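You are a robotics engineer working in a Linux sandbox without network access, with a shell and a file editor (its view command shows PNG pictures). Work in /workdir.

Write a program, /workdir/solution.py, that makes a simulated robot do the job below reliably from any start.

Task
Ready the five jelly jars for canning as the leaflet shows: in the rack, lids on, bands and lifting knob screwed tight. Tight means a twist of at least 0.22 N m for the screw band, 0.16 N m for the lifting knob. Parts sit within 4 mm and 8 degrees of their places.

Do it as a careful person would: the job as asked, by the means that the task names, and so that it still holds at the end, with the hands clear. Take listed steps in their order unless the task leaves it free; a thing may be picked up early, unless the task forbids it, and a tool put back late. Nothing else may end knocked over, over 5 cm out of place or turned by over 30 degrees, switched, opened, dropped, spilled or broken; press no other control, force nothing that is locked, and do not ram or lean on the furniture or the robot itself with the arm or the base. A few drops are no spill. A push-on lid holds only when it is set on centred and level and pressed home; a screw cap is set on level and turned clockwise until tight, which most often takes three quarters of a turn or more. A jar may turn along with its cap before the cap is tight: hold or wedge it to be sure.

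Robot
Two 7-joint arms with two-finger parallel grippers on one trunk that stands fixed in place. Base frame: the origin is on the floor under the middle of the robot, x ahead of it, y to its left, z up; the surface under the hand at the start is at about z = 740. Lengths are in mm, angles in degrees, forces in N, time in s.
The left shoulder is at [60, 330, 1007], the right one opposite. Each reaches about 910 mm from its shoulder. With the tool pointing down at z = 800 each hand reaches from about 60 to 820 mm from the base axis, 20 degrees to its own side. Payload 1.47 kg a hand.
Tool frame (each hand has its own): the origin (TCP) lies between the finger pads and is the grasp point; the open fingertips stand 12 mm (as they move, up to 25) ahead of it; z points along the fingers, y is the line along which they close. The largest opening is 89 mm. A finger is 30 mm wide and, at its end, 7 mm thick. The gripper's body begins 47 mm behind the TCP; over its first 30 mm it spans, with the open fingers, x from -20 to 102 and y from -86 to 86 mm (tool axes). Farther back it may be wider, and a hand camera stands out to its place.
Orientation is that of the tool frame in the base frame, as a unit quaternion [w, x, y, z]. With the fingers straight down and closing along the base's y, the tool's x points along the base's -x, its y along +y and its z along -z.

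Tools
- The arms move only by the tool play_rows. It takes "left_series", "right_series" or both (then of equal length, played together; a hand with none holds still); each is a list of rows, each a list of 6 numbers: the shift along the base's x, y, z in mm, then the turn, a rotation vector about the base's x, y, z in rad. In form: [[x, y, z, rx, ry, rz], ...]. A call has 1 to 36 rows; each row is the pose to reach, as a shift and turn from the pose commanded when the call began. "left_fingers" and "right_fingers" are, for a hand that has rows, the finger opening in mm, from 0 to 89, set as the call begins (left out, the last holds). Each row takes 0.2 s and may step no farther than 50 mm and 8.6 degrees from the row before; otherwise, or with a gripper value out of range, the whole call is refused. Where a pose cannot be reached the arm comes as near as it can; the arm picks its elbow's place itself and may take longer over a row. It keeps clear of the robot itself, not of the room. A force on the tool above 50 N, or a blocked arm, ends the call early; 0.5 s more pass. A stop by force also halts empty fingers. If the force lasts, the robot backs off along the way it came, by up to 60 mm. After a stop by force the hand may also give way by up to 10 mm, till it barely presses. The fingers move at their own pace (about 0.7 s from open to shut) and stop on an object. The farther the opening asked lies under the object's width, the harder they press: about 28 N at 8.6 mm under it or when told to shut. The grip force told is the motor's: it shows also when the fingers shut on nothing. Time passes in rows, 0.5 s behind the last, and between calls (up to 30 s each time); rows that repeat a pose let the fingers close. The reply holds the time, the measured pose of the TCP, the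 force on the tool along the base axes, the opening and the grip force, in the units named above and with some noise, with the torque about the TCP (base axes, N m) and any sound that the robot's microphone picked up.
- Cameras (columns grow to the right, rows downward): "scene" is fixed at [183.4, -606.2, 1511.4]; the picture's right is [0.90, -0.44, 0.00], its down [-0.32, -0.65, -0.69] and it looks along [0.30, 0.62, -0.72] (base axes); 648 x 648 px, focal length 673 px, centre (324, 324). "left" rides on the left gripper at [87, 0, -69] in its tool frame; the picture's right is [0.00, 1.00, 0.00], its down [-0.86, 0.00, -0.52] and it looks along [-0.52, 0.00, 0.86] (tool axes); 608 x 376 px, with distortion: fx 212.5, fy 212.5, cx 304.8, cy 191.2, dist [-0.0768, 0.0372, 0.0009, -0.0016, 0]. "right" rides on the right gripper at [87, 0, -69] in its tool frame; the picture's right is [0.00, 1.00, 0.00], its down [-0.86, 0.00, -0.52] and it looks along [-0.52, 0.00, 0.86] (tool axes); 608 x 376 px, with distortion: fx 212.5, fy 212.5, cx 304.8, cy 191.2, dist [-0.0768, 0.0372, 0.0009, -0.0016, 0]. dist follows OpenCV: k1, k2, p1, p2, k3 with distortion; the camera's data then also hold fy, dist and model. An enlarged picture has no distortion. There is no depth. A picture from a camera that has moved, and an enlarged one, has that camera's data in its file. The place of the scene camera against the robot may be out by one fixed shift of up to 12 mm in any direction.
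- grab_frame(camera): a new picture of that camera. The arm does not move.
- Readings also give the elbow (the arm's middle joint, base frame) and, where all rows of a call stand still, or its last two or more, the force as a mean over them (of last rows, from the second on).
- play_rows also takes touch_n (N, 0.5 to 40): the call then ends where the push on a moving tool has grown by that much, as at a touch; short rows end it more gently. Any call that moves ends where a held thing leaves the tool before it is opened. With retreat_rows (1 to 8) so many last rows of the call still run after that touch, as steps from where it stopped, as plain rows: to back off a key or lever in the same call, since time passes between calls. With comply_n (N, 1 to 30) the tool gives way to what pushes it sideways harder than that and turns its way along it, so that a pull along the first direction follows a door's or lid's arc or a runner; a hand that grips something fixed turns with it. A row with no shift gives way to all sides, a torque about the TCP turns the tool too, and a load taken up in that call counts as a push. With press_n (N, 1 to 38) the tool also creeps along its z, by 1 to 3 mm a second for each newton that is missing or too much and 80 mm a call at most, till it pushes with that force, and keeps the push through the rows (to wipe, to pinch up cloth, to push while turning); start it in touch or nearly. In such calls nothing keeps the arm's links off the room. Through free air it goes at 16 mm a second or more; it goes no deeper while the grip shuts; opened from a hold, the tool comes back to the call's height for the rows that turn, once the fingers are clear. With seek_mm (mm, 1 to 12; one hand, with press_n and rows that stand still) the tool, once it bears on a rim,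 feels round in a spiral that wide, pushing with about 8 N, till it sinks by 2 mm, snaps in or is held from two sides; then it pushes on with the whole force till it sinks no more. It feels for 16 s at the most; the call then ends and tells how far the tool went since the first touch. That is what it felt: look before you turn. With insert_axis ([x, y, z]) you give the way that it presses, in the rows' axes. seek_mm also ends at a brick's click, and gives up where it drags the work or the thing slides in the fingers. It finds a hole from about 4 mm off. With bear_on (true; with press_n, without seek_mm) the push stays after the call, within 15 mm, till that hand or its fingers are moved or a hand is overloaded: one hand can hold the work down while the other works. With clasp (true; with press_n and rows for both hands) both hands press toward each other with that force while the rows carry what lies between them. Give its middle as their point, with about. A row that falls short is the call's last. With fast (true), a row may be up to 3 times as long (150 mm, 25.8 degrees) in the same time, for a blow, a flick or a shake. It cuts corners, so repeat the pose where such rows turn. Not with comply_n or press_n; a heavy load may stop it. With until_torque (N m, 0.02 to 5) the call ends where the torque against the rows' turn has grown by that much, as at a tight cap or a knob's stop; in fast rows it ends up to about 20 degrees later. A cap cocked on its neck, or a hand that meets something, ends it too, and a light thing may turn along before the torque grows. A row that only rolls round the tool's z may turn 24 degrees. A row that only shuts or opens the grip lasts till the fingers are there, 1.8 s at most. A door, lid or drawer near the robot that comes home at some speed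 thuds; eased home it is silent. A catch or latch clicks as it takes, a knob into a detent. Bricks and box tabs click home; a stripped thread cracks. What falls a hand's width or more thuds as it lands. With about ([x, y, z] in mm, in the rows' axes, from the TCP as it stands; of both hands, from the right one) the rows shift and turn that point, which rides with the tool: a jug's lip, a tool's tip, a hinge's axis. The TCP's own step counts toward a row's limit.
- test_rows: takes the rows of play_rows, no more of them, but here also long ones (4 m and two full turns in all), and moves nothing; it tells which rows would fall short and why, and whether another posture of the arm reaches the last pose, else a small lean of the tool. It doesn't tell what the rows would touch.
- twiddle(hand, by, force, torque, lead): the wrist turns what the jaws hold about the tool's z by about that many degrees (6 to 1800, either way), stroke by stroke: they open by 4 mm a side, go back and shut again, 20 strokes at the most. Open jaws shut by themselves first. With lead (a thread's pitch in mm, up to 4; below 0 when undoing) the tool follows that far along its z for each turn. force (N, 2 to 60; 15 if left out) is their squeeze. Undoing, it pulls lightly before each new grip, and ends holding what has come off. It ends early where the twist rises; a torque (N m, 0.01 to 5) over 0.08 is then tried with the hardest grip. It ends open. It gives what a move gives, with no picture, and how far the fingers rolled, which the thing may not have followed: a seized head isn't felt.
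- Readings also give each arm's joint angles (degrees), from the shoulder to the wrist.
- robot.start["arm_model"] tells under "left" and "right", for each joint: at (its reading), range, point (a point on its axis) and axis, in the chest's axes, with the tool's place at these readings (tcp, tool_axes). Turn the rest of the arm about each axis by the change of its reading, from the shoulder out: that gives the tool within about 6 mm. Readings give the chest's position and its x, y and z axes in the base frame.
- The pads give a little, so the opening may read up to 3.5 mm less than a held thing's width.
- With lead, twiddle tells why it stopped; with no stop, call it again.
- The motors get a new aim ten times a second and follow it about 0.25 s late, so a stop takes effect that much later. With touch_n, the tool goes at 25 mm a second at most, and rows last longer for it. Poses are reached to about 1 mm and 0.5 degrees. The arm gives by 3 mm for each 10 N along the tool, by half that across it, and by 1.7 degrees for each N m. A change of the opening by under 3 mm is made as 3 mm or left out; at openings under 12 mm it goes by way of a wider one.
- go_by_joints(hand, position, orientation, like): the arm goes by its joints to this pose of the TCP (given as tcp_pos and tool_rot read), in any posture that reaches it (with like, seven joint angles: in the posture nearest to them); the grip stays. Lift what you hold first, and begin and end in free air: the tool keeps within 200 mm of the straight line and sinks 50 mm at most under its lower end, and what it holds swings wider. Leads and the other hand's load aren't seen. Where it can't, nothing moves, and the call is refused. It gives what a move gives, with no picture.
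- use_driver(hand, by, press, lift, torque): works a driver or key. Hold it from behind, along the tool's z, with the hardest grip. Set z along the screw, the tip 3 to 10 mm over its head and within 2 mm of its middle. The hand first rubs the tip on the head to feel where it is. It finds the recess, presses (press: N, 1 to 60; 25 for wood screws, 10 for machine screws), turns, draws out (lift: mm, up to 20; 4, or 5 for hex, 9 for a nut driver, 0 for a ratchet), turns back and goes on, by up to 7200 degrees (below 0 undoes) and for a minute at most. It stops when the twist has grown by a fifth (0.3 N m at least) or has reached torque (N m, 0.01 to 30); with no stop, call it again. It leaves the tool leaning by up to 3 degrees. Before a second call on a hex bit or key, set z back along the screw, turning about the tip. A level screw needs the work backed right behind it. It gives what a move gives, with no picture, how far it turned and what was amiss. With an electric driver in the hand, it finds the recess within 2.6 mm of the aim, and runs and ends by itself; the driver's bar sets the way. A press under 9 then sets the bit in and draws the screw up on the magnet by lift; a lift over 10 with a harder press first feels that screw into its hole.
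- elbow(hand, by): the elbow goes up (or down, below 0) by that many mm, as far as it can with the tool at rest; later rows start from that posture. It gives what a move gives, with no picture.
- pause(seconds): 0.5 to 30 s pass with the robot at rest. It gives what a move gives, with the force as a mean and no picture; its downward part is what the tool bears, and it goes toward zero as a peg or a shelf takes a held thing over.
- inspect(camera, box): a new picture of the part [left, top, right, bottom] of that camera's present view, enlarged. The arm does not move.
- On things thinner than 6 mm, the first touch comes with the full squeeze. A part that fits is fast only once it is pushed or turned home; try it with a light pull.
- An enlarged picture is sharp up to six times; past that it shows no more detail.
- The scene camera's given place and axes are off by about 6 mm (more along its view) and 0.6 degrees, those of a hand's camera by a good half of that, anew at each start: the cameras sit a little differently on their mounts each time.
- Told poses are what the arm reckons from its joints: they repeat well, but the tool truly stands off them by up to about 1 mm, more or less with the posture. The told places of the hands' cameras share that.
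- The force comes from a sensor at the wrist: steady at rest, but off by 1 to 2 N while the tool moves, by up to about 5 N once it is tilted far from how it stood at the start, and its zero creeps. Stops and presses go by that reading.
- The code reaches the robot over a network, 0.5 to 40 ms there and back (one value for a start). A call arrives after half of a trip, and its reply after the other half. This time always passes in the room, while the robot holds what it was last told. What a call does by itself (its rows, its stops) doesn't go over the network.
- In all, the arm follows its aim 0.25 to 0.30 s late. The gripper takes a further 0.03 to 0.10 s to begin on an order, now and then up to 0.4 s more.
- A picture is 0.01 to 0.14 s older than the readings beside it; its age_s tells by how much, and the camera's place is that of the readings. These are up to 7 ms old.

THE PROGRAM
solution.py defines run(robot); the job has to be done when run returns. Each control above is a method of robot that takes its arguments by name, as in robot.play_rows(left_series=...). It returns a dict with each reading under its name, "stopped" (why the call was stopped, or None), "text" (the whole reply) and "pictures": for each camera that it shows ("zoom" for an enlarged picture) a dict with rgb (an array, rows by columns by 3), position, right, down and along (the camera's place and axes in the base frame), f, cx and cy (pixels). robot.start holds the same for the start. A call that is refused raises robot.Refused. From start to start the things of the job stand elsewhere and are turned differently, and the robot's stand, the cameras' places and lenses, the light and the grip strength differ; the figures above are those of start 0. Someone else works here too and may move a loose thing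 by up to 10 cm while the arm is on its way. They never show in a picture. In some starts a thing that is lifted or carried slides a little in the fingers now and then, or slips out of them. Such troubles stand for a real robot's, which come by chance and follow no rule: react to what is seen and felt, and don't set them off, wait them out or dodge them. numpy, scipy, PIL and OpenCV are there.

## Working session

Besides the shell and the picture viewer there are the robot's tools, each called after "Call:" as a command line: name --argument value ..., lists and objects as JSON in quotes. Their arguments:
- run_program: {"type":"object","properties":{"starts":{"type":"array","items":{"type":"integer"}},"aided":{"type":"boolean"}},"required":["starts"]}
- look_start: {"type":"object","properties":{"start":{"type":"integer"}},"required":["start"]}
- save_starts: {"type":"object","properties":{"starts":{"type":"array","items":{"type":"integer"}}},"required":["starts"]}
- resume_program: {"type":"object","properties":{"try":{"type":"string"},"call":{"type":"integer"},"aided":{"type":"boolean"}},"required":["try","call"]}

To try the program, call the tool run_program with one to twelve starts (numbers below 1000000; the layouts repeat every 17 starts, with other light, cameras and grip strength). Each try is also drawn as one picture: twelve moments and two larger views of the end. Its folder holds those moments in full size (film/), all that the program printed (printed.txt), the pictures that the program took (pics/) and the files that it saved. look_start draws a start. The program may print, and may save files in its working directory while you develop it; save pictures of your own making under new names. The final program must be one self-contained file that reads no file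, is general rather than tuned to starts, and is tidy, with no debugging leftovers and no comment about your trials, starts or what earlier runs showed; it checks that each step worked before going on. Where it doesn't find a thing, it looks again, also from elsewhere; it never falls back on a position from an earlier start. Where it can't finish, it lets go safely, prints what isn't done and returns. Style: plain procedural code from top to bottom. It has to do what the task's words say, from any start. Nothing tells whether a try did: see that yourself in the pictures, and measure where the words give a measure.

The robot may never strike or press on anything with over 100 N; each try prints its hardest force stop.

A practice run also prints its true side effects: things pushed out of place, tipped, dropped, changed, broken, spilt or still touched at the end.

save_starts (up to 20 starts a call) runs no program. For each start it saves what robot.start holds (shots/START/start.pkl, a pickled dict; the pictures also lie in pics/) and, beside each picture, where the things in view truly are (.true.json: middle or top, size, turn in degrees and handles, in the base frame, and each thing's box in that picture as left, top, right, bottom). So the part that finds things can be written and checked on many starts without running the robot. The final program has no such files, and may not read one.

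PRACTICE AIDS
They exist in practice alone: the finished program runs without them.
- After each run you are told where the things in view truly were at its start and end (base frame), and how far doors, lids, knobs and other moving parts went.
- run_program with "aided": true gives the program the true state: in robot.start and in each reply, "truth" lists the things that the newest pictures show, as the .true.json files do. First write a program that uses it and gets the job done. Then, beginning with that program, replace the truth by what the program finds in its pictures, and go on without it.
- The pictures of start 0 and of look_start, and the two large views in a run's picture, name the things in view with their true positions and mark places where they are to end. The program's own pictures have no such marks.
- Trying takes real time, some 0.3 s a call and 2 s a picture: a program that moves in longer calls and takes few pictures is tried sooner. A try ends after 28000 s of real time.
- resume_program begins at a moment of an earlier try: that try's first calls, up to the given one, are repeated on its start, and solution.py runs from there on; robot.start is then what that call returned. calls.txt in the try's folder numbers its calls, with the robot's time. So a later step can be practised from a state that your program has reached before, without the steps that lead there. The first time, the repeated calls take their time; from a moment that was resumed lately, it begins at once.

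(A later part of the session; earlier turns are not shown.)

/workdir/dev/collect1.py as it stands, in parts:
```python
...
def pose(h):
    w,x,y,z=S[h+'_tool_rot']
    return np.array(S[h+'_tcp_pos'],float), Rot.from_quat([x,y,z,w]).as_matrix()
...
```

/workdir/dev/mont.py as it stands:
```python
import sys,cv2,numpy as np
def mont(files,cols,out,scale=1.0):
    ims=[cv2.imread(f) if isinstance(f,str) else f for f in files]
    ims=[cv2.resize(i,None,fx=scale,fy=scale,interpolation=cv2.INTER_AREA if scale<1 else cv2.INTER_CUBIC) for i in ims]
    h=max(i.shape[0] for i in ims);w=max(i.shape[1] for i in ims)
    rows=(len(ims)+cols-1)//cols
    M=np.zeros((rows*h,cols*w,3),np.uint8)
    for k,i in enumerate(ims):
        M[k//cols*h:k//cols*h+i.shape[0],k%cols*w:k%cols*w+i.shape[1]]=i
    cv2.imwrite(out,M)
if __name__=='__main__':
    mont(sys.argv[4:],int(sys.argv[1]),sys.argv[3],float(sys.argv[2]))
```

Call:
run_program --starts '[17,19,20,22,23,26,27,29,30,33]' --aided true

```text
start 17: the program ran to its end; ended at 94 s after 73 calls; force stops 0; side effects: none; picture: runs/023_start17/film.png
truly, at the start (base frame, mm): canner rack middle [521.0, 86.0, 799.0], turned -86.0 degrees; plum jelly jar middle [480.0, 448.0, 783.0], turned -90.0 degrees; flat jar lid middle [458.0, -108.0, 763.0], turned -90.0 degrees; plum jelly jar middle [480.0, 360.0, 783.0], turned -90.0 degrees; flat jar lid middle [458.0, -196.0, 763.0], turned -90.0 degrees; plum jelly jar middle [581.0, 426.0, 783.0], turned 162.0 degrees; flat jar lid middle [457.0, -284.0, 763.0], turned -90.0 degrees; plum jelly jar middle [473.0, 548.0, 776.0], turned -71.0 degrees; flat jar lid middle [546.0, -109.0, 763.0], turned -90.0 degrees; plum jelly jar middle [499.0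, 270.0, 783.0], turned 16.0 degrees; flat jar lid middle [546.0, -197.0, 763.0], turned -90.0 degrees; screw band middle [651.0, -92.0, 748.0], turned 67.0 degrees; screw band middle [360.0, -112.0, 755.0], turned 140.0 degrees; screw band middle [355.0, -323.0, 754.0], turned 26.0 degrees; screw band middle [361.0, 393.0, 755.0], turned -92.0 degrees; screw band middle [343.0, 153.0, 748.0], turned -121.0 degrees
truly, at the end (base frame, mm): canner rack middle [521.0, 86.0, 799.0], turned -86.0 degrees; plum jelly jar middle [480.0, 448.0, 783.0], turned -90.0 degrees; flat jar lid middle [458.0, -108.0, 763.0], turned -90.0 degrees; plum jelly jar middle [480.0, 360.0, 783.0], turned -90.0 degrees; flat jar lid middle [458.0, -196.0, 763.0], turned -90.0 degrees; plum jelly jar middle [581.0, 426.0, 783.0], turned 162.0 degrees; flat jar lid middle [457.0, -284.0, 763.0], turned -90.0 degrees; plum jelly jar middle [473.0, 548.0, 776.0], turned -71.0 degrees; flat jar lid middle [546.0, -109.0, 763.0], turned -90.0 degrees; plum jelly jar middle [499.0, 270.0, 783.0], turned 16.0 degrees; flat jar lid middle [546.0, -197.0, 763.0], turned -90.0 degrees; screw band middle [651.0, -92.0, 748.0], turned 67.0 degrees; screw band middle [360.0, -112.0, 755.0], turned 140.0 degrees; screw band middle [355.0, -323.0, 754.0], turned 26.0 degrees; screw band middle [361.0, 393.0, 755.0], turned -92.0 degrees; screw band middle [343.0, 153.0, 748.0], turned -121.0 degrees

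start 19: the program ran to its end; ended at 101 s after 82 calls; force stops 0; side effects: none; picture: runs/023_start19/film.png
truly, at the start (base frame, mm): canner rack middle [610.0, -10.0, 799.0], turned -90.0 degrees; plum jelly jar middle [580.0, 348.0, 783.0], turned -90.0 degrees; flat jar lid middle [589.0, -191.0, 763.0], turned -88.0 degrees; plum jelly jar middle [580.0, 260.0, 783.0], turned -90.0 degrees; flat jar lid middle [592.0, -279.0, 763.0], turned -88.0 degrees; plum jelly jar middle [458.0, -67.0, 776.0], turned -179.0 degrees; flat jar lid middle [594.0, -367.0, 763.0], turned -88.0 degrees; plum jelly jar middle [473.0, 469.0, 776.0], turned -59.0 degrees; flat jar lid middle [677.0, -188.0, 763.0], turned -88.0 degrees; plum jelly jar middle [656.0, 478.0, 776.0], turned -101.0 degrees; flat jar lid middle [680.0, -276.0, 763.0], turned -88.0 degrees; screw band middle [436.0, -152.0, 751.0], turned 138.0 degrees; screw band middle [504.0, -282.0, 755.0], turned 92.0 degrees; screw band middle [536.0, -493.0, 748.0], turned 15.0 degrees; screw band middle [675.0, 180.0, 755.0], turned 155.0 degrees; screw band middle [437.0, 183.0, 752.0], turned -53.0 degrees
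truly, at the end (base frame, mm): canner rack middle [610.0, -10.0, 799.0], turned -90.0 degrees; plum jelly jar middle [580.0, 348.0, 783.0], turned -90.0 degrees; flat jar lid middle [589.0, -191.0, 763.0], turned -88.0 degrees; plum jelly jar middle [580.0, 260.0, 783.0], turned -90.0 degrees; flat jar lid middle [592.0, -279.0, 763.0], turned -88.0 degrees; plum jelly jar middle [458.0, -67.0, 776.0], turned -179.0 degrees; flat jar lid middle [594.0, -367.0, 763.0], turned -88.0 degrees; plum jelly jar middle [473.0, 469.0, 776.0], turned -59.0 degrees; flat jar lid middle [677.0, -188.0, 763.0], turned -88.0 degrees; plum jelly jar middle [656.0, 478.0, 776.0], turned -101.0 degrees; flat jar lid middle [680.0, -276.0, 763.0], turned -88.0 degrees; screw band middle [436.0, -152.0, 751.0], turned 138.0 degrees; screw band middle [504.0, -282.0, 755.0], turned 92.0 degrees; screw band middle [536.0, -493.0, 748.0], turned 15.0 degrees; screw band middle [675.0, 180.0, 755.0], turned 155.0 degrees; screw band middle [437.0, 183.0, 752.0], turned -53.0 degrees

start 20: the program ran to its end; ended at 92 s after 73 calls; force stops 0; side effects: none; picture: runs/023_start20/film.png
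truly, at the start (base frame, mm): canner rack middle [613.0, 81.0, 799.0], turned -93.0 degrees; plum jelly jar middle [580.0, 448.0, 783.0], turned -90.0 degrees; flat jar lid middle [587.0, -122.0, 763.0], turned -87.0 degrees; plum jelly jar middle [580.0, 360.0, 783.0], turned -90.0 degrees; flat jar lid middle [591.0, -210.0, 763.0], turned -87.0 degrees; plum jelly jar middle [758.0, 317.0, 776.0], turned 41.0 degrees; flat jar lid middle [596.0, -298.0, 763.0], turned -87.0 degrees; plum jelly jar middle [701.0, 419.0, 783.0], turned -180.0 degrees; flat jar lid middle [674.0, -117.0, 763.0], turned -87.0 degrees; plum jelly jar middle [590.0, 273.0, 783.0], turned -61.0 degrees; flat jar lid middle [679.0, -205.0, 763.0], turned -87.0 degrees; screw band middle [499.0, -127.0, 755.0], turned 93.0 degrees; screw band middle [481.0, -265.0, 755.0], turned -158.0 degrees; screw band middle [456.0, -365.0, 751.0], turned -149.0 degrees; screw band middle [601.0, 594.0, 748.0], turned 18.0 degrees; screw band middle [471.0, 361.0, 755.0], turned 86.0 degrees
truly, at the end (base frame, mm): canner rack middle [613.0, 81.0, 799.0], turned -93.0 degrees; plum jelly jar middle [580.0, 448.0, 783.0], turned -90.0 degrees; flat jar lid middle [587.0, -122.0, 763.0], turned -87.0 degrees; plum jelly jar middle [580.0, 360.0, 783.0], turned -90.0 degrees; flat jar lid middle [591.0, -210.0, 763.0], turned -87.0 degrees; plum jelly jar middle [758.0, 317.0, 776.0], turned 41.0 degrees; flat jar lid middle [596.0, -298.0, 763.0], turned -87.0 degrees; plum jelly jar middle [701.0, 419.0, 783.0], turned -180.0 degrees; flat jar lid middle [674.0, -117.0, 763.0], turned -87.0 degrees; plum jelly jar middle [590.0, 273.0, 783.0], turned -61.0 degrees; flat jar lid middle [679.0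, -205.0, 763.0], turned -87.0 degrees; screw band middle [499.0, -127.0, 755.0], turned 93.0 degrees; screw band middle [481.0, -265.0, 755.0], turned -158.0 degrees; screw band middle [456.0, -365.0, 751.0], turned -149.0 degrees; screw band middle [601.0, 594.0, 748.0], turned 18.0 degrees; screw band middle [471.0, 361.0, 755.0], turned 86.0 degrees

start 22: the program ran to its end; ended at 95 s after 73 calls; force stops 0; side effects: none; picture: runs/023_start22/film.png
truly, at the start (base frame, mm): canner rack middle [562.0, 49.0, 799.0], turned -90.0 degrees; plum jelly jar middle [530.0, 401.0, 783.0], turned -92.0 degrees; flat jar lid middle [549.0, -132.0, 763.0], turned -94.0 degrees; plum jelly jar middle [527.0, 313.0, 783.0], turned -92.0 degrees; flat jar lid middle [542.0, -219.0, 763.0], turned -94.0 degrees; plum jelly jar middle [406.0, 138.0, 776.0], turned 179.0 degrees; flat jar lid middle [535.0, -307.0, 763.0], turned -94.0 degrees; plum jelly jar middle [722.0, 374.0, 776.0], turned -135.0 degrees; flat jar lid middle [636.0, -138.0, 763.0], turned -94.0 degrees; plum jelly jar middle [678.0, 218.0, 779.0], turned 114.0 degrees; flat jar lid middle [630.0, -226.0, 763.0], turned -94.0 degrees; screw band middle [398.0, -12.0, 748.0], turned -121.0 degrees; screw band middle [532.0, -448.0, 748.0], turned 175.0 degrees; screw band middle [454.0, -225.0, 755.0], turned -109.0 degrees; screw band middle [421.0, 333.0, 755.0], turned -93.0 degrees; screw band middle [544.0, 214.0, 755.0], turned 23.0 degrees
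truly, at the end (base frame, mm): canner rack middle [562.0, 49.0, 799.0], turned -90.0 degrees; plum jelly jar middle [530.0, 401.0, 783.0], turned -92.0 degrees; flat jar lid middle [549.0, -132.0, 763.0], turned -94.0 degrees; plum jelly jar middle [527.0, 313.0, 783.0], turned -92.0 degrees; flat jar lid middle [542.0, -219.0, 763.0], turned -94.0 degrees; plum jelly jar middle [406.0, 138.0, 776.0], turned 179.0 degrees; flat jar lid middle [535.0, -307.0, 763.0], turned -94.0 degrees; plum jelly jar middle [722.0, 374.0, 776.0], turned -135.0 degrees; flat jar lid middle [636.0, -138.0, 763.0], turned -94.0 degrees; plum jelly jar middle [678.0, 218.0, 779.0], turned 114.0 degrees; flat jar lid middle [630.0, -226.0, 763.0], turned -94.0 degrees; screw band middle [398.0, -12.0, 748.0], turned -121.0 degrees; screw band middle [532.0, -448.0, 748.0], turned 175.0 degrees; screw band middle [454.0, -225.0, 755.0], turned -109.0 degrees; screw band middle [421.0, 333.0, 755.0], turned -93.0 degrees; screw band middle [544.0, 214.0, 755.0], turned 23.0 degrees

start 23: the program ran to its end; ended at 93 s after 72 calls; force stops 0; side effects: none; picture: runs/023_start23/film.png
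truly, at the start (base frame, mm): canner rack middle [710.0, 148.0, 799.0], turned -92.0 degrees; plum jelly jar middle [680.0, 498.0, 783.0], turned -90.0 degrees; flat jar lid middle [655.0, -24.0, 763.0], turned -87.0 degrees; plum jelly jar middle [680.0, 410.0, 783.0], turned -90.0 degrees; flat jar lid middle [658.0, -112.0, 763.0], turned -87.0 degrees; plum jelly jar middle [590.0, 383.0, 783.0], turned -180.0 degrees; flat jar lid middle [662.0, -200.0, 763.0], turned -87.0 degrees; plum jelly jar middle [683.0, 631.0, 776.0], turned -95.0 degrees; flat jar lid middle [742.0, -20.0, 763.0], turned -87.0 degrees; plum jelly jar middle [697.0, 314.0, 783.0], turned 120.0 degrees; flat jar lid middle [746.0, -108.0, 763.0], turned -87.0 degrees; screw band middle [616.0, -321.0, 748.0], turned 72.0 degrees; screw band middle [528.0, 104.0, 748.0], turned 159.0 degrees; screw band middle [576.0, -32.0, 755.0], turned 22.0 degrees; screw band middle [585.0, 478.0, 755.0], turned -34.0 degrees; screw band middle [539.0, 296.0, 752.0], turned 6.0 degrees
truly, at the end (base frame, mm): canner rack middle [710.0, 148.0, 799.0], turned -92.0 degrees; plum jelly jar middle [680.0, 498.0, 783.0], turned -90.0 degrees; flat jar lid middle [655.0, -24.0, 763.0], turned -87.0 degrees; plum jelly jar middle [680.0, 410.0, 783.0], turned -90.0 degrees; flat jar lid middle [658.0, -112.0, 763.0], turned -87.0 degrees; plum jelly jar middle [590.0, 383.0, 783.0], turned -180.0 degrees; flat jar lid middle [662.0, -200.0, 763.0], turned -87.0 degrees; plum jelly jar middle [683.0, 631.0, 776.0], turned -95.0 degrees; flat jar lid middle [742.0, -20.0, 763.0], turned -87.0 degrees; plum jelly jar middle [697.0, 314.0, 783.0], turned 120.0 degrees; flat jar lid middle [746.0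, -108.0, 763.0], turned -87.0 degrees; screw band middle [616.0, -321.0, 748.0], turned 72.0 degrees; screw band middle [528.0, 104.0, 748.0], turned 159.0 degrees; screw band middle [576.0, -32.0, 755.0], turned 22.0 degrees; screw band middle [585.0, 478.0, 755.0], turned -34.0 degrees; screw band middle [539.0, 296.0, 752.0], turned 6.0 degrees

start 26: the program ran to its end; ended at 101 s after 78 calls; force stops 0; side effects: none; picture: runs/023_start26/film.png
truly, at the start (base frame, mm): canner rack middle [694.0, 87.0, 799.0], turned -97.0 degrees; plum jelly jar middle [680.0, 448.0, 783.0], turned -90.0 degrees; flat jar lid middle [683.0, -118.0, 763.0], turned -90.0 degrees; plum jelly jar middle [680.0, 360.0, 783.0], turned -90.0 degrees; flat jar lid middle [683.0, -205.0, 763.0], turned -90.0 degrees; plum jelly jar middle [697.0, 281.0, 783.0], turned -108.0 degrees; flat jar lid middle [683.0, -293.0, 763.0], turned -90.0 degrees; plum jelly jar middle [874.0, 307.0, 776.0], turned -131.0 degrees; flat jar lid middle [771.0, -117.0, 763.0], turned -90.0 degrees; plum jelly jar middle [615.0, 595.0, 776.0], turned 102.0 degrees; flat jar lid middle [771.0, -205.0, 763.0], turned -90.0 degrees; screw band middle [529.0, -92.0, 751.0], turned -27.0 degrees; screw band middle [595.0, -206.0, 755.0], turned 90.0 degrees; screw band middle [538.0, -309.0, 752.0], turned -152.0 degrees; screw band middle [586.0, 297.0, 755.0], turned -152.0 degrees; screw band middle [786.0, 432.0, 755.0], turned 7.0 degrees
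truly, at the end (base frame, mm): canner rack middle [694.0, 87.0, 799.0], turned -97.0 degrees; plum jelly jar middle [680.0, 448.0, 783.0], turned -90.0 degrees; flat jar lid middle [683.0, -118.0, 763.0], turned -90.0 degrees; plum jelly jar middle [680.0, 360.0, 783.0], turned -90.0 degrees; flat jar lid middle [683.0, -205.0, 763.0], turned -90.0 degrees; plum jelly jar middle [697.0, 281.0, 783.0], turned -108.0 degrees; flat jar lid middle [683.0, -293.0, 763.0], turned -90.0 degrees; plum jelly jar middle [874.0, 307.0, 776.0], turned -131.0 degrees; flat jar lid middle [771.0, -117.0, 763.0], turned -90.0 degrees; plum jelly jar middle [615.0, 595.0, 776.0], turned 102.0 degrees; flat jar lid middle [771.0, -205.0, 763.0], turned -90.0 degrees; screw band middle [529.0, -92.0, 751.0], turned -27.0 degrees; screw band middle [595.0, -206.0, 755.0], turned 90.0 degrees; screw band middle [538.0, -309.0, 752.0], turned -152.0 degrees; screw band middle [586.0, 297.0, 755.0], turned -152.0 degrees; screw band middle [786.0, 432.0, 755.0], turned 7.0 degrees

start 27: the program ran to its end; ended at 92 s after 73 calls; force stops 0; side effects: none; picture: runs/023_start27/film.png
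truly, at the start (base frame, mm): canner rack middle [665.0, 40.0, 799.0], turned -94.0 degrees; plum jelly jar middle [640.0, 393.0, 783.0], turned -87.0 degrees; flat jar lid middle [630.0, -142.0, 763.0], turned -90.0 degrees; plum jelly jar middle [645.0, 305.0, 783.0], turned -87.0 degrees; flat jar lid middle [630.0, -230.0, 763.0], turned -90.0 degrees; plum jelly jar middle [490.0, 111.0, 776.0], turned 62.0 degrees; flat jar lid middle [630.0, -318.0, 763.0], turned -90.0 degrees; plum jelly jar middle [748.0, 350.0, 783.0], turned -70.0 degrees; flat jar lid middle [718.0, -142.0, 763.0], turned -90.0 degrees; plum jelly jar middle [728.0, 202.0, 783.0], turned -173.0 degrees; flat jar lid middle [718.0, -230.0, 763.0], turned -90.0 degrees; screw band middle [560.0, -454.0, 748.0], turned -171.0 degrees; screw band middle [490.0, -229.0, 753.0], turned -111.0 degrees; screw band middle [542.0, -318.0, 755.0], turned 90.0 degrees; screw band middle [526.0, 301.0, 755.0], turned -17.0 degrees; screw band middle [562.0, 212.0, 755.0], turned 93.0 degrees
truly, at the end (base frame, mm): canner rack middle [665.0, 40.0, 799.0], turned -94.0 degrees; plum jelly jar middle [640.0, 393.0, 783.0], turned -87.0 degrees; flat jar lid middle [630.0, -142.0, 763.0], turned -90.0 degrees; plum jelly jar middle [645.0, 305.0, 783.0], turned -87.0 degrees; flat jar lid middle [630.0, -230.0, 763.0], turned -90.0 degrees; plum jelly jar middle [490.0, 111.0, 776.0], turned 62.0 degrees; flat jar lid middle [630.0, -318.0, 763.0], turned -90.0 degrees; plum jelly jar middle [748.0, 350.0, 783.0], turned -70.0 degrees; flat jar lid middle [718.0, -142.0, 763.0], turned -90.0 degrees; plum jelly jar middle [728.0, 202.0, 783.0], turned -173.0 degrees; flat jar lid middle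 [718.0, -230.0, 763.0], turned -90.0 degrees; screw band middle [560.0, -454.0, 748.0], turned -171.0 degrees; screw band middle [490.0, -229.0, 753.0], turned -111.0 degrees; screw band middle [542.0, -318.0, 755.0], turned 90.0 degrees; screw band middle [526.0, 301.0, 755.0], turned -17.0 degrees; screw band middle [562.0, 212.0, 755.0], turned 93.0 degrees

start 29: the program ran to its end; ended at 96 s after 73 calls; force stops 0; side effects: none; picture: runs/023_start29/film.png
truly, at the start (base frame, mm): canner rack middle [560.0, 90.0, 799.0], turned -90.0 degrees; plum jelly jar middle [564.0, 447.0, 783.0], turned -97.0 degrees; flat jar lid middle [530.0, -92.0, 763.0], turned -90.0 degrees; plum jelly jar middle [554.0, 359.0, 783.0], turned -97.0 degrees; flat jar lid middle [530.0, -180.0, 763.0], turned -90.0 degrees; plum jelly jar middle [403.0, 39.0, 776.0], turned 82.0 degrees; flat jar lid middle [530.0, -268.0, 763.0], turned -90.0 degrees; plum jelly jar middle [659.0, 451.0, 783.0], turned 20.0 degrees; flat jar lid middle [618.0, -92.0, 763.0], turned -90.0 degrees; plum jelly jar middle [649.0, 352.0, 783.0], turned -66.0 degrees; flat jar lid middle [618.0, -180.0, 763.0], turned -90.0 degrees; screw band middle [718.0, -113.0, 748.0], turned 8.0 degrees; screw band middle [415.0, -357.0, 748.0], turned -99.0 degrees; screw band middle [541.0, -376.0, 748.0], turned 114.0 degrees; screw band middle [390.0, 136.0, 748.0], turned -74.0 degrees; screw band middle [461.0, 390.0, 755.0], turned 73.0 degrees
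truly, at the end (base frame, mm): canner rack middle [560.0, 90.0, 799.0], turned -90.0 degrees; plum jelly jar middle [564.0, 447.0, 783.0], turned -97.0 degrees; flat jar lid middle [530.0, -92.0, 763.0], turned -90.0 degrees; plum jelly jar middle [554.0, 359.0, 783.0], turned -97.0 degrees; flat jar lid middle [530.0, -180.0, 763.0], turned -90.0 degrees; plum jelly jar middle [403.0, 39.0, 776.0], turned 82.0 degrees; flat jar lid middle [530.0, -268.0, 763.0], turned -90.0 degrees; plum jelly jar middle [659.0, 451.0, 783.0], turned 20.0 degrees; flat jar lid middle [618.0, -92.0, 763.0], turned -90.0 degrees; plum jelly jar middle [649.0, 352.0, 783.0], turned -66.0 degrees; flat jar lid middle [618.0, -180.0, 763.0], turned -90.0 degrees; screw band middle [718.0, -113.0, 748.0], turned 8.0 degrees; screw band middle [415.0, -357.0, 748.0], turned -99.0 degrees; screw band middle [541.0, -376.0, 748.0], turned 114.0 degrees; screw band middle [390.0, 136.0, 748.0], turned -74.0 degrees; screw band middle [461.0, 390.0, 755.0], turned 73.0 degrees

start 30: the program ran to its end; ended at 99 s after 78 calls; force stops 0; side effects: none; picture: runs/023_start30/film.png
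truly, at the start (base frame, mm): canner rack middle [575.0, -57.0, 799.0], turned -94.0 degrees; plum jelly jar middle [556.0, 301.0, 783.0], turned -95.0 degrees; flat jar lid middle [530.0, -242.0, 763.0], turned -90.0 degrees; plum jelly jar middle [548.0, 213.0, 783.0], turned -95.0 degrees; flat jar lid middle [530.0, -330.0, 763.0], turned -90.0 degrees; plum jelly jar middle [397.0, 199.0, 780.0], turned -1.0 degrees; flat jar lid middle [530.0, -418.0, 763.0], turned -90.0 degrees; plum jelly jar middle [405.0, -112.0, 776.0], turned -68.0 degrees; flat jar lid middle [618.0, -242.0, 763.0], turned -90.0 degrees; plum jelly jar middle [636.0, 180.0, 783.0], turned -55.0 degrees; flat jar lid middle [618.0, -330.0, 763.0], turned -90.0 degrees; screw band middle [444.0, -278.0, 755.0], turned 32.0 degrees; screw band middle [532.0, -540.0, 748.0], turned 75.0 degrees; screw band middle [642.0, -433.0, 755.0], turned -143.0 degrees; screw band middle [639.0, 294.0, 755.0], turned -11.0 degrees; screw band middle [461.0, 328.0, 755.0], turned 42.0 degrees
truly, at the end (base frame, mm): canner rack middle [575.0, -57.0, 799.0], turned -94.0 degrees; plum jelly jar middle [556.0, 301.0, 783.0], turned -95.0 degrees; flat jar lid middle [530.0, -242.0, 763.0], turned -90.0 degrees; plum jelly jar middle [548.0, 213.0, 783.0], turned -95.0 degrees; flat jar lid middle [530.0, -330.0, 763.0], turned -90.0 degrees; plum jelly jar middle [397.0, 199.0, 780.0], turned -1.0 degrees; flat jar lid middle [530.0, -418.0, 763.0], turned -90.0 degrees; plum jelly jar middle [405.0, -112.0, 776.0], turned -68.0 degrees; flat jar lid middle [618.0, -242.0, 763.0], turned -90.0 degrees; plum jelly jar middle [636.0, 180.0, 783.0], turned -55.0 degrees; flat jar lid middle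 [618.0, -330.0, 763.0], turned -90.0 degrees; screw band middle [444.0, -278.0, 755.0], turned 32.0 degrees; screw band middle [532.0, -540.0, 748.0], turned 75.0 degrees; screw band middle [642.0, -433.0, 755.0], turned -143.0 degrees; screw band middle [639.0, 294.0, 755.0], turned -11.0 degrees; screw band middle [461.0, 328.0, 755.0], turned 42.0 degrees

start 33: the program ran to its end; ended at 93 s after 73 calls; force stops 0; side effects: none; picture: runs/023_start33/film.png
truly, at the start (base frame, mm): canner rack middle [654.0, 133.0, 799.0], turned -94.0 degrees; plum jelly jar middle [640.0, 483.0, 783.0], turned -92.0 degrees; flat jar lid middle [629.0, -39.0, 763.0], turned -89.0 degrees; plum jelly jar middle [637.0, 395.0, 783.0], turned -92.0 degrees; flat jar lid middle [631.0, -127.0, 763.0], turned -89.0 degrees; plum jelly jar middle [745.0, 317.0, 783.0], turned 175.0 degrees; flat jar lid middle [632.0, -215.0, 763.0], turned -89.0 degrees; plum jelly jar middle [531.0, 574.0, 776.0], turned 81.0 degrees; flat jar lid middle [717.0, -38.0, 763.0], turned -89.0 degrees; plum jelly jar middle [496.0, 455.0, 781.0], turned 112.0 degrees; flat jar lid middle [719.0, -126.0, 763.0], turned -89.0 degrees; screw band middle [656.0, -310.0, 748.0], turned -2.0 degrees; screw band middle [543.0, -129.0, 755.0], turned 91.0 degrees; screw band middle [529.0, -333.0, 748.0], turned -146.0 degrees; screw band middle [677.0, 608.0, 748.0], turned 152.0 degrees; screw band middle [546.0, 372.0, 755.0], turned 6.0 degrees
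truly, at the end (base frame, mm): canner rack middle [654.0, 133.0, 799.0], turned -94.0 degrees; plum jelly jar middle [640.0, 483.0, 783.0], turned -92.0 degrees; flat jar lid middle [629.0, -39.0, 763.0], turned -89.0 degrees; plum jelly jar middle [637.0, 395.0, 783.0], turned -92.0 degrees; flat jar lid middle [631.0, -127.0, 763.0], turned -89.0 degrees; plum jelly jar middle [745.0, 317.0, 783.0], turned 175.0 degrees; flat jar lid middle [632.0, -215.0, 763.0], turned -89.0 degrees; plum jelly jar middle [531.0, 574.0, 776.0], turned 81.0 degrees; flat jar lid middle [717.0, -38.0, 763.0], turned -89.0 degrees; plum jelly jar middle [496.0, 455.0, 781.0], turned 112.0 degrees; flat jar lid middle [719.0, -126.0, 763.0], turned -89.0 degrees; screw band middle [656.0, -310.0, 748.0], turned -2.0 degrees; screw band middle [543.0, -129.0, 755.0], turned 91.0 degrees; screw band middle [529.0, -333.0, 748.0], turned -146.0 degrees; screw band middle [677.0, 608.0, 748.0], turned 152.0 degrees; screw band middle [546.0, 372.0, 755.0], turned 6.0 degrees
```

```bash
cd /workdir; python3 - <<'E'
import pickle,glob,numpy as np
for f in sorted(glob.glob('runs/023*/log.pkl')):
    L,T=pickle.load(open(f,'rb')); q=np.array([l['q'] for l in L])
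    rk=[(i,t['centre'][:2],t['yaw']) for i,l in enumerate(L) for t in l['truth'] if 'rack' in t['name']]
    ch=[r for r,p in zip(rk[1:],rk) if r[1:]!=p[1:]]
    print(f,'j3',np.abs(q[:,2]).max(),'j5',np.abs(q[:,4]).max(),len(T),rk[0],ch)
E
```

```text
runs/023_start17/log.pkl j3 86.1 j5 52.5 16 (0, [521.0, 86.0], -86.0) []
runs/023_start19/log.pkl j3 56.5 j5 31.8 16 (0, [610.0, -10.0], -90.0) []
runs/023_start20/log.pkl j3 57.6 j5 30.7 16 (0, [613.0, 81.0], -93.0) []
runs/023_start22/log.pkl j3 28.9 j5 20.6 16 (0, [562.0, 49.0], -90.0) []
runs/023_start23/log.pkl j3 56.2 j5 28.5 16 (0, [710.0, 148.0], -92.0) []
runs/023_start26/log.pkl j3 25.4 j5 17.9 16 (0, [694.0, 87.0], -97.0) []
runs/023_start27/log.pkl j3 27.2 j5 16.9 16 (0, [665.0, 40.0], -94.0) []
runs/023_start29/log.pkl j3 59.4 j5 32.7 16 (0, [560.0, 90.0], -90.0) []
runs/023_start30/log.pkl j3 65.0 j5 32.5 16 (0, [575.0, -57.0], -94.0) []
runs/023_start33/log.pkl j3 72.6 j5 39.8 16 (0, [654.0, 133.0], -94.0) []
```

```bash
cd /workdir; python3 - <<'E'
import pickle,sys,numpy as np
sys.path.insert(0,'dev'); from kin import fk
for s,h in ((17,'left'),(17,'right'),(33,'right')):
    L,T=pickle.load(open(f'runs/023_start{s}/log.pkl','rb'))
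    for l in L:
        if l['hand']==h: print(l['tag'][:4],l['p'].round().astype(int),np.round(l['q']).astype(int),fk(h,l['q'])[0][3].round().astype(int))
    print()
E
```

```text
surv [400 461 985] [-15 -31  -8 145   1  53 -22] [ -43  310 1286]
surv [520 460 985] [-10 -12  -8 134   8  37 -23] [  46  335 1304]
surv [649 460 985] [ -7   8  -7 115  14  31 -24] [ 152  348 1290]
surv [650 170 984] [ 16  10   1 112 -15  32  28] [ 158  302 1287]
surv [520 170 985] [ 18 -10   4 132 -12  38  29] [  57  327 1305]
surv [400 169 986] [ 22 -27   6 143  -4  53  29] [ -23  358 1291]
rack [490 102 912] [ 34  -6  -6 147  -3   9   2] [  80  324 1304]
rack [522  63 915] [ 39  12 -12 113  14  52 -70] [ 153  270 1283]
rack [472  66 908] [  37    7   -4  118    1   55 -126] [ 134  279 1291]
rack [541  98 915] [ 55  13 -28 113  -3  50  62] [ 144  253 1282]
rack [510 137 908] [ 56   9 -34 118   6  55 121] [ 134  273 1290]
over [424 432 929] [ 38 -45 -53 153 -52  48  38] [ -59  477 1237]
hove [480 449 895] [ 75 -25 -86 129 -30  57  23] [  79  461 1274]
over [304 381 929] [ 23 -79 -34 173 -44  68  34] [-186  466 1104]
hove [361 393 837] [ 47 -36 -63 157 -43  51  32] [ -10  475 1257]

surv [ 400 -460  985] [-16 -30  -7 145   1  54 -22] [ -40 -309 1286]
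surv [ 520 -460  985] [-10 -13  -7 135   8  37 -23] [  46 -334 1304]
surv [ 650 -460  985] [ -8   8  -6 114  14  31 -24] [ 152 -348 1289]
surv [ 650 -170  985] [ 15  10   2 112 -15  32  28] [ 158 -302 1287]
surv [ 519 -170  985] [ 17 -11   5 133 -12  38  30] [  56 -327 1305]
surv [ 400 -170  986] [ 21 -27   6 142  -3  54  28] [ -23 -356 1292]
rack [494  62 913] [ 36  11   6 126  -4  13   3] [ 143 -264 1285]
rack [544  78 915] [48 31 -7 86 -6 59 63] [ 194 -190 1233]
rack [523  34 908] [ 53  27 -18  92   9  62 120] [ 179 -199 1246]
rack [516 109 915] [ 28  32  17  85   0  59 -60] [ 227 -224 1230]
rack [469  93 908] [  24   28   28   93  -14   62 -117] [ 213 -236 1244]
over [ 297 -325  930] [-14 -77  16 177  22  61 -16] [-202 -249 1122]
hove [ 355 -322  846] [-24 -26  28 161  17  43 -12] [  -7 -272 1291]
over [ 407 -136  929] [ -6 -29  36 152  30  34 -22] [ -39 -288 1284]
hove [ 459 -109  842] [-20  12  49 130 -13  43  10] [ 164 -325 1286]
over [ 598 -113  931] [-20  15  43 116 -18  34  12] [ 177 -333 1281]
hove [651 -93 830] [ -2  46  35  81 -28  62  15] [ 302 -311 1179]

surv [ 400 -461  985] [-14 -30  -8 145   0  54 -22] [ -41 -313 1286]
surv [ 520 -459  985] [ -9 -13  -9 135   8  37 -23] [  45 -336 1304]
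surv [ 650 -460  985] [ -6   8  -7 114  14  31 -24] [ 153 -347 1289]
surv [ 650 -170  985] [ 16  10   1 112 -15  32  28] [ 157 -301 1287]
surv [ 520 -171  985] [ 18 -11   3 133 -12  38  30] [  56 -328 1305]
surv [ 400 -170  985] [ 22 -27   5 143  -4  54  29] [ -22 -359 1291]
rack [626 111 913] [34 33  5 92 -6 25  3] [ 228 -213 1223]
rack [628  88 915] [ 45  50 -11  54   0  71  60] [ 249 -156 1156]
rack [619  58 908] [ 44  49 -18  57  14  76 121] [ 253 -165 1162]
rack [605 118 914] [ 27  51  19  54  -6  71 -58] [ 282 -197 1154]
rack [573 118 909] [  28   51   26   55  -20   78 -119] [ 276 -189 1156]
over [577 -66 931] [ 21  11   6 117  -2  32   2] [ 158 -286 1285]
hove [629 -39 841] [25 40  3 80 -3 59  2] [ 267 -230 1196]
over [ 598 -312  930] [  9   4  -7 126   2  30  -2] [ 131 -326 1296]
hove [ 656 -310  830] [ 7 33 -6 95  4 52 -2] [ 262 -311 1225]
```

```bash
mkdir -p /workdir/src; cd /workdir; cat > src/a_head.py <<'E'
"""Readies five jelly jars for canning: jars into the rack, lids on, bands and knob screwed tight.

Lengths are in mm and angles in degrees, in the robot's base frame. A part's pose is the middle of
its top face and its upward axis.
"""
import cv2
import numpy as np
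from scipy import ndimage
from scipy.optimize import least_squares
from scipy.spatial.transform import Rotation

SIDE = {"left": 1, "right": -1}
UP = np.array([0.0, 0.0, 1.0])

# The rack, with heights above the table.
PLATE, CUP_TOP, POST_TOP = 6.0, 28.0, 119.0
PLATE_RADIUS, CUP_CIRCLE = 108.0, 73.0
HOLE_RINGS = [(16.58, 10), (33.28, 15), (54.08, 25), (72.86, 30), (91.62, 40)]
HOLES = np.concatenate([-r * np.exp(2j * np.pi * np.arange(n) / n) for r, n in HOLE_RINGS])

now = {}      # the newest readings
cameras = {}  # per hand: how its camera sits on it
world = {"table": 740.0}


# ---------------------------------------------------------------- geometry

def turned(axis, degrees):
    return Rotation.from_rotvec(np.radians(degrees) * np.asarray(axis, float)).as_matrix()


def unit(vector):
    return np.asarray(vector, float) / np.linalg.norm(vector)


def towards(degrees):
    return np.array([np.cos(np.radians(degrees)), np.sin(np.radians(degrees)), 0.0])


def bearing(vector):
    return float(np.degrees(np.arctan2(vector[1], vector[0])))


def apart(a, b):
    """The level distance between two points."""
    return float(np.hypot(a[0] - b[0], a[1] - b[1]))


def at_height(point, z):
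    return np.array([point[0], point[1], z], float)


def angle_between(a, b):
    return float(np.degrees(np.arccos(np.clip(np.dot(a, b), -1, 1))))


def nearest_angle(angle, to, period=360):
    return (angle - to + period / 2) % period - period / 2 + to


def tipping(a, b):
    """The shortest turn that takes direction a to direction b."""
    normal = np.cross(a, b)
    return turned(normal / (np.linalg.norm(normal) + 1e-12), angle_between(a, b))
E
cat > src/b_cam.py <<'E'


# ---------------------------------------------------------------- cameras

def camera_pose(view, mount=None):
    shift, twist = cameras[view["hand"]]["mount"] if mount is None else mount
    return view["tcp"] + view["tool"] @ shift, view["axes"] @ Rotation.from_rotvec(twist).as_matrix()


def project(view, points, mount=None):
    origin, axes = camera_pose(view, mount)
    local = (points - origin) @ axes
    return view["middle"] + view["f"] * local[..., :2] / np.maximum(local[..., 2:], 1.0)


def sample(image, pixels):
    pixels = pixels.astype(np.float32)
    return cv2.remap(image, pixels[..., 0], pixels[..., 1], cv2.INTER_LINEAR, borderMode=cv2.BORDER_REPLICATE)


def visible(view, points):
    """Which points lie in the picture and are not hidden by the hand that carries the camera."""
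    pixels = project(view, points)
    height, width = view["rgb"].shape[:2]
    seen = ((pixels > 1) & (pixels < [width - 2, height - 2])).all(-1)
    eye = cameras[view["hand"]]["mount"][0]
    ray = (points - view["tcp"]) @ view["tool"] - eye
    tip = finger_reach(view["gap"]) + 2
    for face in (16.0, 0.0, -16.0):
        share = (face - eye[0]) / np.minimum(ray[..., 0], -1e-6)
        y, z = np.abs(eye[1] + share * ray[..., 1]), eye[2] + share * ray[..., 2]
        inner = view["gap"] / 2 - 1.5
        finger = (z < tip) & (y > inner) & (y < inner + 20 + 0.6 * (tip - z))
        seen &= ~((share < 1) & (finger | (z < -42)))
    return seen


def finger_reach(gap):
    """How far the fingertips stand ahead of the TCP at this opening."""
    return float(np.interp(gap, [0, 20, 40, 50, 58, 66, 75, 89], [24.1, 25, 24.1, 22.8, 21.3, 19.6, 17.1, 12.2]))


def level_grid(middle, half, step):
    xs, ys = (middle[k] + np.arange(-half[k], half[k] + step / 2, step) for k in (0, 1))
    return np.stack(np.broadcast_arrays(xs[:, None], ys[None, :], float(middle[2])), -1)


def offsets(radius, step):
    """A square of complex offsets that holds a circle of this radius."""
    line = np.arange(-np.ceil(radius / step), np.ceil(radius / step) + 1) * step
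    return line[:, None] + 1j * line[None, :]


def spread(image, kernel):
    return cv2.filter2D(image.astype(np.float32), -1, kernel.astype(np.float32), borderType=cv2.BORDER_CONSTANT)


def mean_over(image, inner, outer, step):
    distance = np.abs(offsets(outer, step))
    kernel = (distance >= inner) & (distance <= outer)
    return spread(image, kernel / kernel.sum())


def edge_field(flat, seen):
    """Edge directions as doubled angles, of length near 1 on clear edges, whichever side is brighter."""
    logs = cv2.GaussianBlur(np.log(flat + 25), (0, 0), 0.7)
    slope = (np.gradient(logs, axis=0) + 1j * np.gradient(logs, axis=1))
    return (slope ** 2).sum(-1) / ((np.abs(slope) ** 2).sum(-1) + 0.05 ** 2) * seen


def roundness(field, radius, step):
    """For each place, how well the edges form a circle of this radius about it (1 at best)."""
    offset = offsets(radius + 2 * step, step)
    weight = np.exp(-0.5 * ((np.abs(offset) - radius) / (0.6 * step)) ** 2)
    kernel = weight / weight.sum() * np.exp(2j * np.angle(offset))
    return spread(field.real, kernel.real) + spread(field.imag, kernel.imag)
E
cat > src/c_rack.py <<'E'


# ---------------------------------------------------------------- seeing the rack

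def hole_points(rack):
    x, y, z, angle = rack
    places = x + 1j * y + HOLES * np.exp(1j * np.radians(angle))
    return np.stack([places.real, places.imag, np.full(len(places), z)], -1)


def spot_rack(views, middle, half):
    """The rough middle of the rack: a grey disc with a round edge. None if no view shows one."""
    step = 3.0
    grid = level_grid(at_height(middle, world["table"] + PLATE), half, step)
    maps = []
    for view in views:
        flat, seen = sample(view["rgb"], project(view, grid)), visible(view, grid)
        rim = ndimage.maximum_filter(roundness(edge_field(flat, seen), PLATE_RADIUS, step), 3)
        grey = (flat[..., 2] + 5 > 0.72 * (flat[..., 0] + 5)) & seen
        maps.append(np.maximum(rim, 0) * mean_over(grey, 0, 100, step))
    score = ndimage.gaussian_filter(np.sum(maps, 0), 1)
    return grid[np.unravel_index(score.argmax(), score.shape)] if score.max() > 0.1 else None


def match_holes(view, middle):
    """Pairs the dark dots near this point with the plate's holes: pixels, hole numbers and rack pose."""
    step, z = 0.5, world["table"] + PLATE
    grid = level_grid(at_height(middle, z), (120, 120), step)
    grey = cv2.GaussianBlur(sample(view["rgb"], project(view, grid)).mean(-1), (0, 0), 1.0)
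    dark = cv2.morphologyEx(grey, cv2.MORPH_BLACKHAT, cv2.getStructuringElement(cv2.MORPH_ELLIPSE, (19, 19)))
    dark = dark / (grey + dark + 5) * visible(view, grid)
    labels, _ = ndimage.label((dark > 0.1) & (dark > 0.5 * ndimage.maximum_filter(dark, 11)))
    dots = []
    for number, box in enumerate(ndimage.find_objects(labels), 1):
        blob = labels[box] == number
        if 8 <= min(blob.shape) and max(blob.shape) <= 14 and blob.mean() > 0.66 and np.ptp(blob.shape) <= 2:
            row, column = ndimage.center_of_mass(blob * dark[box])
            dots.append(grid[box[0].start, box[1].start] + step * np.array([row, column, 0]))
    if len(dots) < 15:
        return None
    dots = np.array(dots)
    places = dots[:, 0] + 1j * dots[:, 1]
    centres = middle[0] + 1j * middle[1] + offsets(16, 1.0).ravel()
    radii = np.array([radius for radius, _ in HOLE_RINGS])
    distances = np.abs(places[None] - centres[:, None])[..., None]
    votes = {scale: np.exp(-0.5 * ((distances - scale * radii) ** 2).min(-1)).sum(1)
             for scale in np.arange(0.95, 1.051, 0.0125)}
    scale = max(votes, key=lambda s: votes[s].max())
    centre = centres[votes[scale].argmax()]
    spins = scale * np.exp(1j * np.radians(np.arange(-36, 36, 0.5)))
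    misses = np.abs(places[None, :, None] - centre - spins[:, None, None] * HOLES).min(-1)
    spin = spins[np.exp(-0.25 * misses ** 2).sum(1).argmax()]
    for limit in (2.5, 2.0, 1.5):
        misses = np.abs(places[:, None] - centre - spin * HOLES)
        good = misses.min(1) < limit
        if good.sum() < max(15, 0.6 * len(dots)):
            return None
        numbers = misses.argmin(1)[good]
        spin, centre = np.polyfit(HOLES[numbers], places[good], 1)
    return project(view, dots[good]), numbers, np.array([centre.real, centre.imag, z, np.degrees(np.angle(spin))])


def see_rack(view, middle):
    """The holes of the rack in one view, looked for within a hand's width of this point."""
    match = match_holes(view, middle)
    if match is None:
        rough = spot_rack([view], middle, (240, 240))
        match = None if rough is None else match_holes(view, rough)
    return match


def fit_mount(sightings, plate_height=None):
    """Fits a camera's mount and the rack's pose to the holes seen from several sides."""
    shift, twist = cameras[sightings[0][0]["hand"]]["mount"]
    first = sightings[0][1][2]
    fifths = [round((first[3] - match[2][3]) / 72) for _, match in sightings]

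    def misses(q):
        rows = [(project(view, hole_points(q[6:] - [0, 0, 0, 72 * fifth])[numbers], (q[:3], q[3:6])) - pixels).ravel()
                for (view, (pixels, numbers, _)), fifth in zip(sightings, fifths)]
        height = [] if plate_height is None else [(q[8] - plate_height) * 0.5] * 50
        return np.concatenate(rows + [height])

    fit = least_squares(misses, np.r_[shift, twist, first], loss="soft_l1", f_scale=0.5, x_scale="jac")
    return (fit.x[:3], fit.x[3:6]), fit.x[6:], float(np.sqrt(np.mean(fit.fun ** 2)))
E
cat > dev/lib.py <<'E'
import glob,pickle,sys,os,time
sys.path.insert(0,'/workdir/dev')
from mont import mont
for _f in sorted(glob.glob('/workdir/src/[a-e]_*.py')): exec(compile(open(_f).read(),_f,'exec'))
NOM=np.array([[0,1,0],[-.856,0,-.5169],[-.5169,0,.856]]).T
def load(run):
    L,T=pickle.load(open(run+'/log.pkl','rb'))
    for h in SIDE: cameras[h]={'mount':(np.array([87,0,-69.]),np.zeros(3))}
    V=[]
    for l in L:
        c=l['cam']; A=np.stack([c['right'],c['down'],c['along']],1)
        V.append(dict(hand=l['hand'],rgb=c['rgb'].astype(np.float32),axes=A,tool=A@NOM.T,tcp=l['p'],f=c['f'],middle=np.array([c['cx'],c['cy']]),gap=89,tag=l['tag'],truth=l['truth'],P=l['P']))
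    if os.path.exists(run+'/mount.pkl') and not os.environ.get('RAW'):
        for h,m in pickle.load(open(run+'/mount.pkl','rb')).items(): cameras[h]['mount']=m
    return V,T
RUNS=sorted(glob.glob('/workdir/runs/02[23]_start*'))
E
cat > dev/t_rack.py <<'E'
import os; os.environ['RAW']='1'
from lib import *
for run in RUNS:
    V,T=load(run); t=time.time()
    rough=spot_rack([v for v in V if v['tag']=='survey'],(620,40),(330,400))
    true=[t for t in T if 'rack' in t['name']][0]; out={}
    print(run[-7:],true['centre'][:2],true['yaw']+90,rough[:2],round(time.time()-t,1))
    for h in SIDE:
        S=[(v,see_rack(v,rough)) for v in V if v['tag']=='rack' and v['hand']==h]
        n=[0 if m is None else len(m[1]) for v,m in S]; S=[s for s in S if s[1] is not None]
        m,r,e=fit_mount(S); m2,r2,e2=fit_mount(S,746.); out[h]=m2
        print('   ',h[0],n,(m[0]-[87,0,-69]).round(1),np.degrees(m[1]).round(2),r.round(1),round(e,2),'|',(m2[0]-m[0]).round(1),(r2-r).round(1)[:3],round(e2,2))
    pickle.dump(out,open(run+'/mount.pkl','wb'))
E
cd dev; time python3 t_rack.py
```

```text
start18 [697.0, 36.0] 1.0 [698.  36.] 0.2
    l [75, 74, 73, 78, 74] [ 1.8 -3.2 -3.4] [ 0.    0.48 -0.26] [696.5  36.1 745.4   1.3] 0.18 | [-0.   0.  -0.3] [-0.   0.   0.3] 0.19
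    r [82, 76, 67, 74, 64] [ 0.1 -2.6 -2.9] [-0.18 -0.07 -0.56] [696.9  36.4 745.8   1.2] 0.13 | [ 0.  -0.  -0.1] [-0.  -0.   0.1] 0.13
start24 [696.0, 47.0] -3.0 [695.  45.] 0.1
    l [84, 76, 70, 75, 69] [ 4.7  2.2 -7.3] [-0.18 -0.34  0.1 ] [695.4  47.  745.8  -2.9] 0.15 | [-0.   0.  -0.1] [-0.   0.   0.1] 0.14
    r [84, 75, 60, 72, 59] [ 0.4  1.6 -4.9] [ 0.14 -0.42 -0.48] [696.2  47.1 746.2  -2.8] 0.24 | [0.  0.  0.1] [ 0.   0.  -0.1] 0.24
start25 [660.0, 40.0] 0.0 [656.  42.] 0.1
    l [74, 67, 62, 72, 54] [-0.1 -2.7 -4.5] [ 0.07  0.21 -0.09] [ 6.891e+02 -6.500e+00  7.467e+02 -2.000e-01] 0.16 | [ 0.  -0.1  0.4] [ 0.  -0.  -0.4] 0.17
    r [72, 72, 72, 67, 58] [2.3 1.5 2.3] [-0.25  0.03  0.03] [ 6.899e+02 -6.700e+00  7.461e+02  3.000e-01] 0.13 | [-0. -0.  0.] [ 0.  0. -0.] 0.13
start17 [521.0, 86.0] 4.0 [524.  84.] 0.2
    l [81, 74, 69, 75, 69] [-1.   0.9  0.7] [-0.05 -0.28  1.18] [521.1  83.8 746.7   2.9] 0.24 | [ 0.  -0.   0.3] [ 0.  -0.  -0.3] 0.24
    r [82, 79, 69, 73, 70] [-1.5 -0.4 -5. ] [-0.18  0.03  0.31] [521.3  85.6 745.7   4.3] 0.15 | [-0.  -0.  -0.1] [-0.  -0.   0.1] 0.15
start19 [610.0, -10.0] 0.0 [611.  -9.] 0.2
    l [79, 73, 67, 75, 71] [-1.5 -1.1 -4. ] [-0.1   0.1  -0.13] [ 6.100e+02 -9.800e+00  7.471e+02  2.000e-01] 0.14 | [-0.  -0.3  0.5] [ 0.  -0.  -0.5] 0.16
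    r [83, 79, 65, 72, 65] [-3.7 -1.1  6.4] [-0.12 -0.13  0.33] [ 6.101e+02 -1.070e+01  7.457e+02 -1.000e-01] 0.15 | [-0.  -0.  -0.1] [-0.  -0.   0.1] 0.14
start20 [613.0, 81.0] -3.0 [611.  87.] 0.2
    l [81, 77, 65, 75, 68] [ 1.1  1.8 -6.5] [-0.06  0.01  0.23] [612.9  81.1 746.5  -3.5] 0.17 | [ 0.  -0.1  0.3] [ 0.  -0.  -0.3] 0.17
    r [83, 79, 68, 73, 67] [-0.7  3.8  3.8] [ 0.28 -0.54  0.56] [612.8  81.2 746.2  -3.4] 0.14 | [0.  0.  0.1] [ 0.   0.  -0.1] 0.13
start22 [562.0, 49.0] 0.0 [563.  51.] 0.2
    l [76, 73, 65, 78, 68] [0.2 0.8 0.3] [0.02 0.29 0.27] [ 5.620e+02  4.940e+01  7.467e+02 -5.000e-01] 0.14 | [0.  0.1 0.4] [ 0.  -0.  -0.3] 0.15
    r [78, 77, 70, 72, 68] [-0.6  4.2 -2.2] [ 0.32 -0.48  0.75] [562.3  48.9 746.   -1.5] 0.17 | [0. 0. 0.] [ 0.  0. -0.] 0.16
start23 [710.0, 148.0] -2.0 [710. 150.] 0.2
    l [86, 78, 67, 77, 68] [-0.2  0.2  2.1] [-0.22  0.31  0.28] [709.6 148.4 746.8  -2.3] 0.14 | [ 0.  -0.1  0.4] [ 0.  -0.  -0.4] 0.15
    r [81, 76, 48, 70, 49] [ 2.  -2.4  1.6] [-0.27  0.23  0.12] [709.6 148.4 746.6  -2.5] 0.2 | [-0.1  0.   0.2] [ 0.1  0.  -0.4] 0.2
start26 [694.0, 87.0] -7.0 [695.  90.] 0.2
    l [79, 75, 61, 76, 63] [-1.2  1.2 -0.1] [ 0.15 -0.02  0.17] [694.1  87.6 746.4  -7.3] 0.12 | [ 0.  -0.1  0.2] [ 0.  -0.  -0.2] 0.13
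    r [83, 74, 61, 71, 60] [-3.5  1.   0.2] [ 0.19 -0.05  0.18] [694.   87.  746.3  -7.7] 0.15 | [-0.   0.   0.1] [ 0.   0.  -0.1] 0.15
start27 [665.0, 40.0] -4.0 [665.  39.] 0.2
    l [83, 74, 69, 77, 68] [-0.6  2.   0.2] [-0.22 -0.15  0.64] [664.   38.4 746.7  -4.2] 0.13 | [ 0.  -0.1  0.3] [ 0.  -0.  -0.3] 0.14
    r [74, 76, 65, 72, 64] [ 3.7  0.9 -5.6] [-0.31  0.2   0.1 ] [664.5  39.7 746.1  -3.7] 0.14 | [0.  0.  0.1] [ 0.   0.  -0.1] 0.14
start29 [560.0, 90.0] 0.0 [560.  93.] 0.2
    l [85, 77, 69, 79, 69] [ 0.6  2.3 -1.3] [-0.22 -0.01  0.05] [ 5.606e+02  9.080e+01  7.466e+02 -1.000e-01] 0.15 | [0.  0.  0.3] [ 0.  -0.  -0.3] 0.16
    r [82, 79, 67, 74, 71] [ 1.2 -5.2 -4.6] [-0.01 -0.06 -0.16] [559.3  90.6 747.4  -0. ] 0.16 | [0.  0.1 0.6] [ 0.1  0.  -0.6] 0.2
start30 [575.0, -57.0] -4.0 [575. -57.] 0.2
    l [80, 73, 61, 76, 67] [-4.1  0.2  2.6] [-0.19  0.66 -0.47] [574.2 -57.2 746.1  -3.9] 0.17 | [ 0. -0.  0.] [ 0. -0. -0.] 0.16
    r [54, 70, 68, 62, 58] [-2.5  1.3 -3. ] [ 0.18 -0.16  1.25] [573.8 -56.7 745.6  -5.2] 0.21 | [-0.  -0.  -0.3] [-0.  -0.   0.2] 0.21
start33 [654.0, 133.0] -4.0 [653. 132.] 0.2
    l [84, 76, 68, 77, 68] [-0.2  1.9 -0.2] [ 0.25 -0.2   0.37] [653.7 133.1 746.9  -3.8] 0.18 | [ 0.  -0.1  0.4] [ 0.  -0.  -0.4] 0.19
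    r [81, 77, 62, 74, 61] [-0.5 -3.3  0.7] [-0.2  -0.04 -0.13] [652.6 134.  746.1  -3.4] 0.17 | [-0. -0.  0.] [ 0.  0. -0.] 0.17
real	0m17.524s
user	0m17.548s
sys	0m0.303s
```

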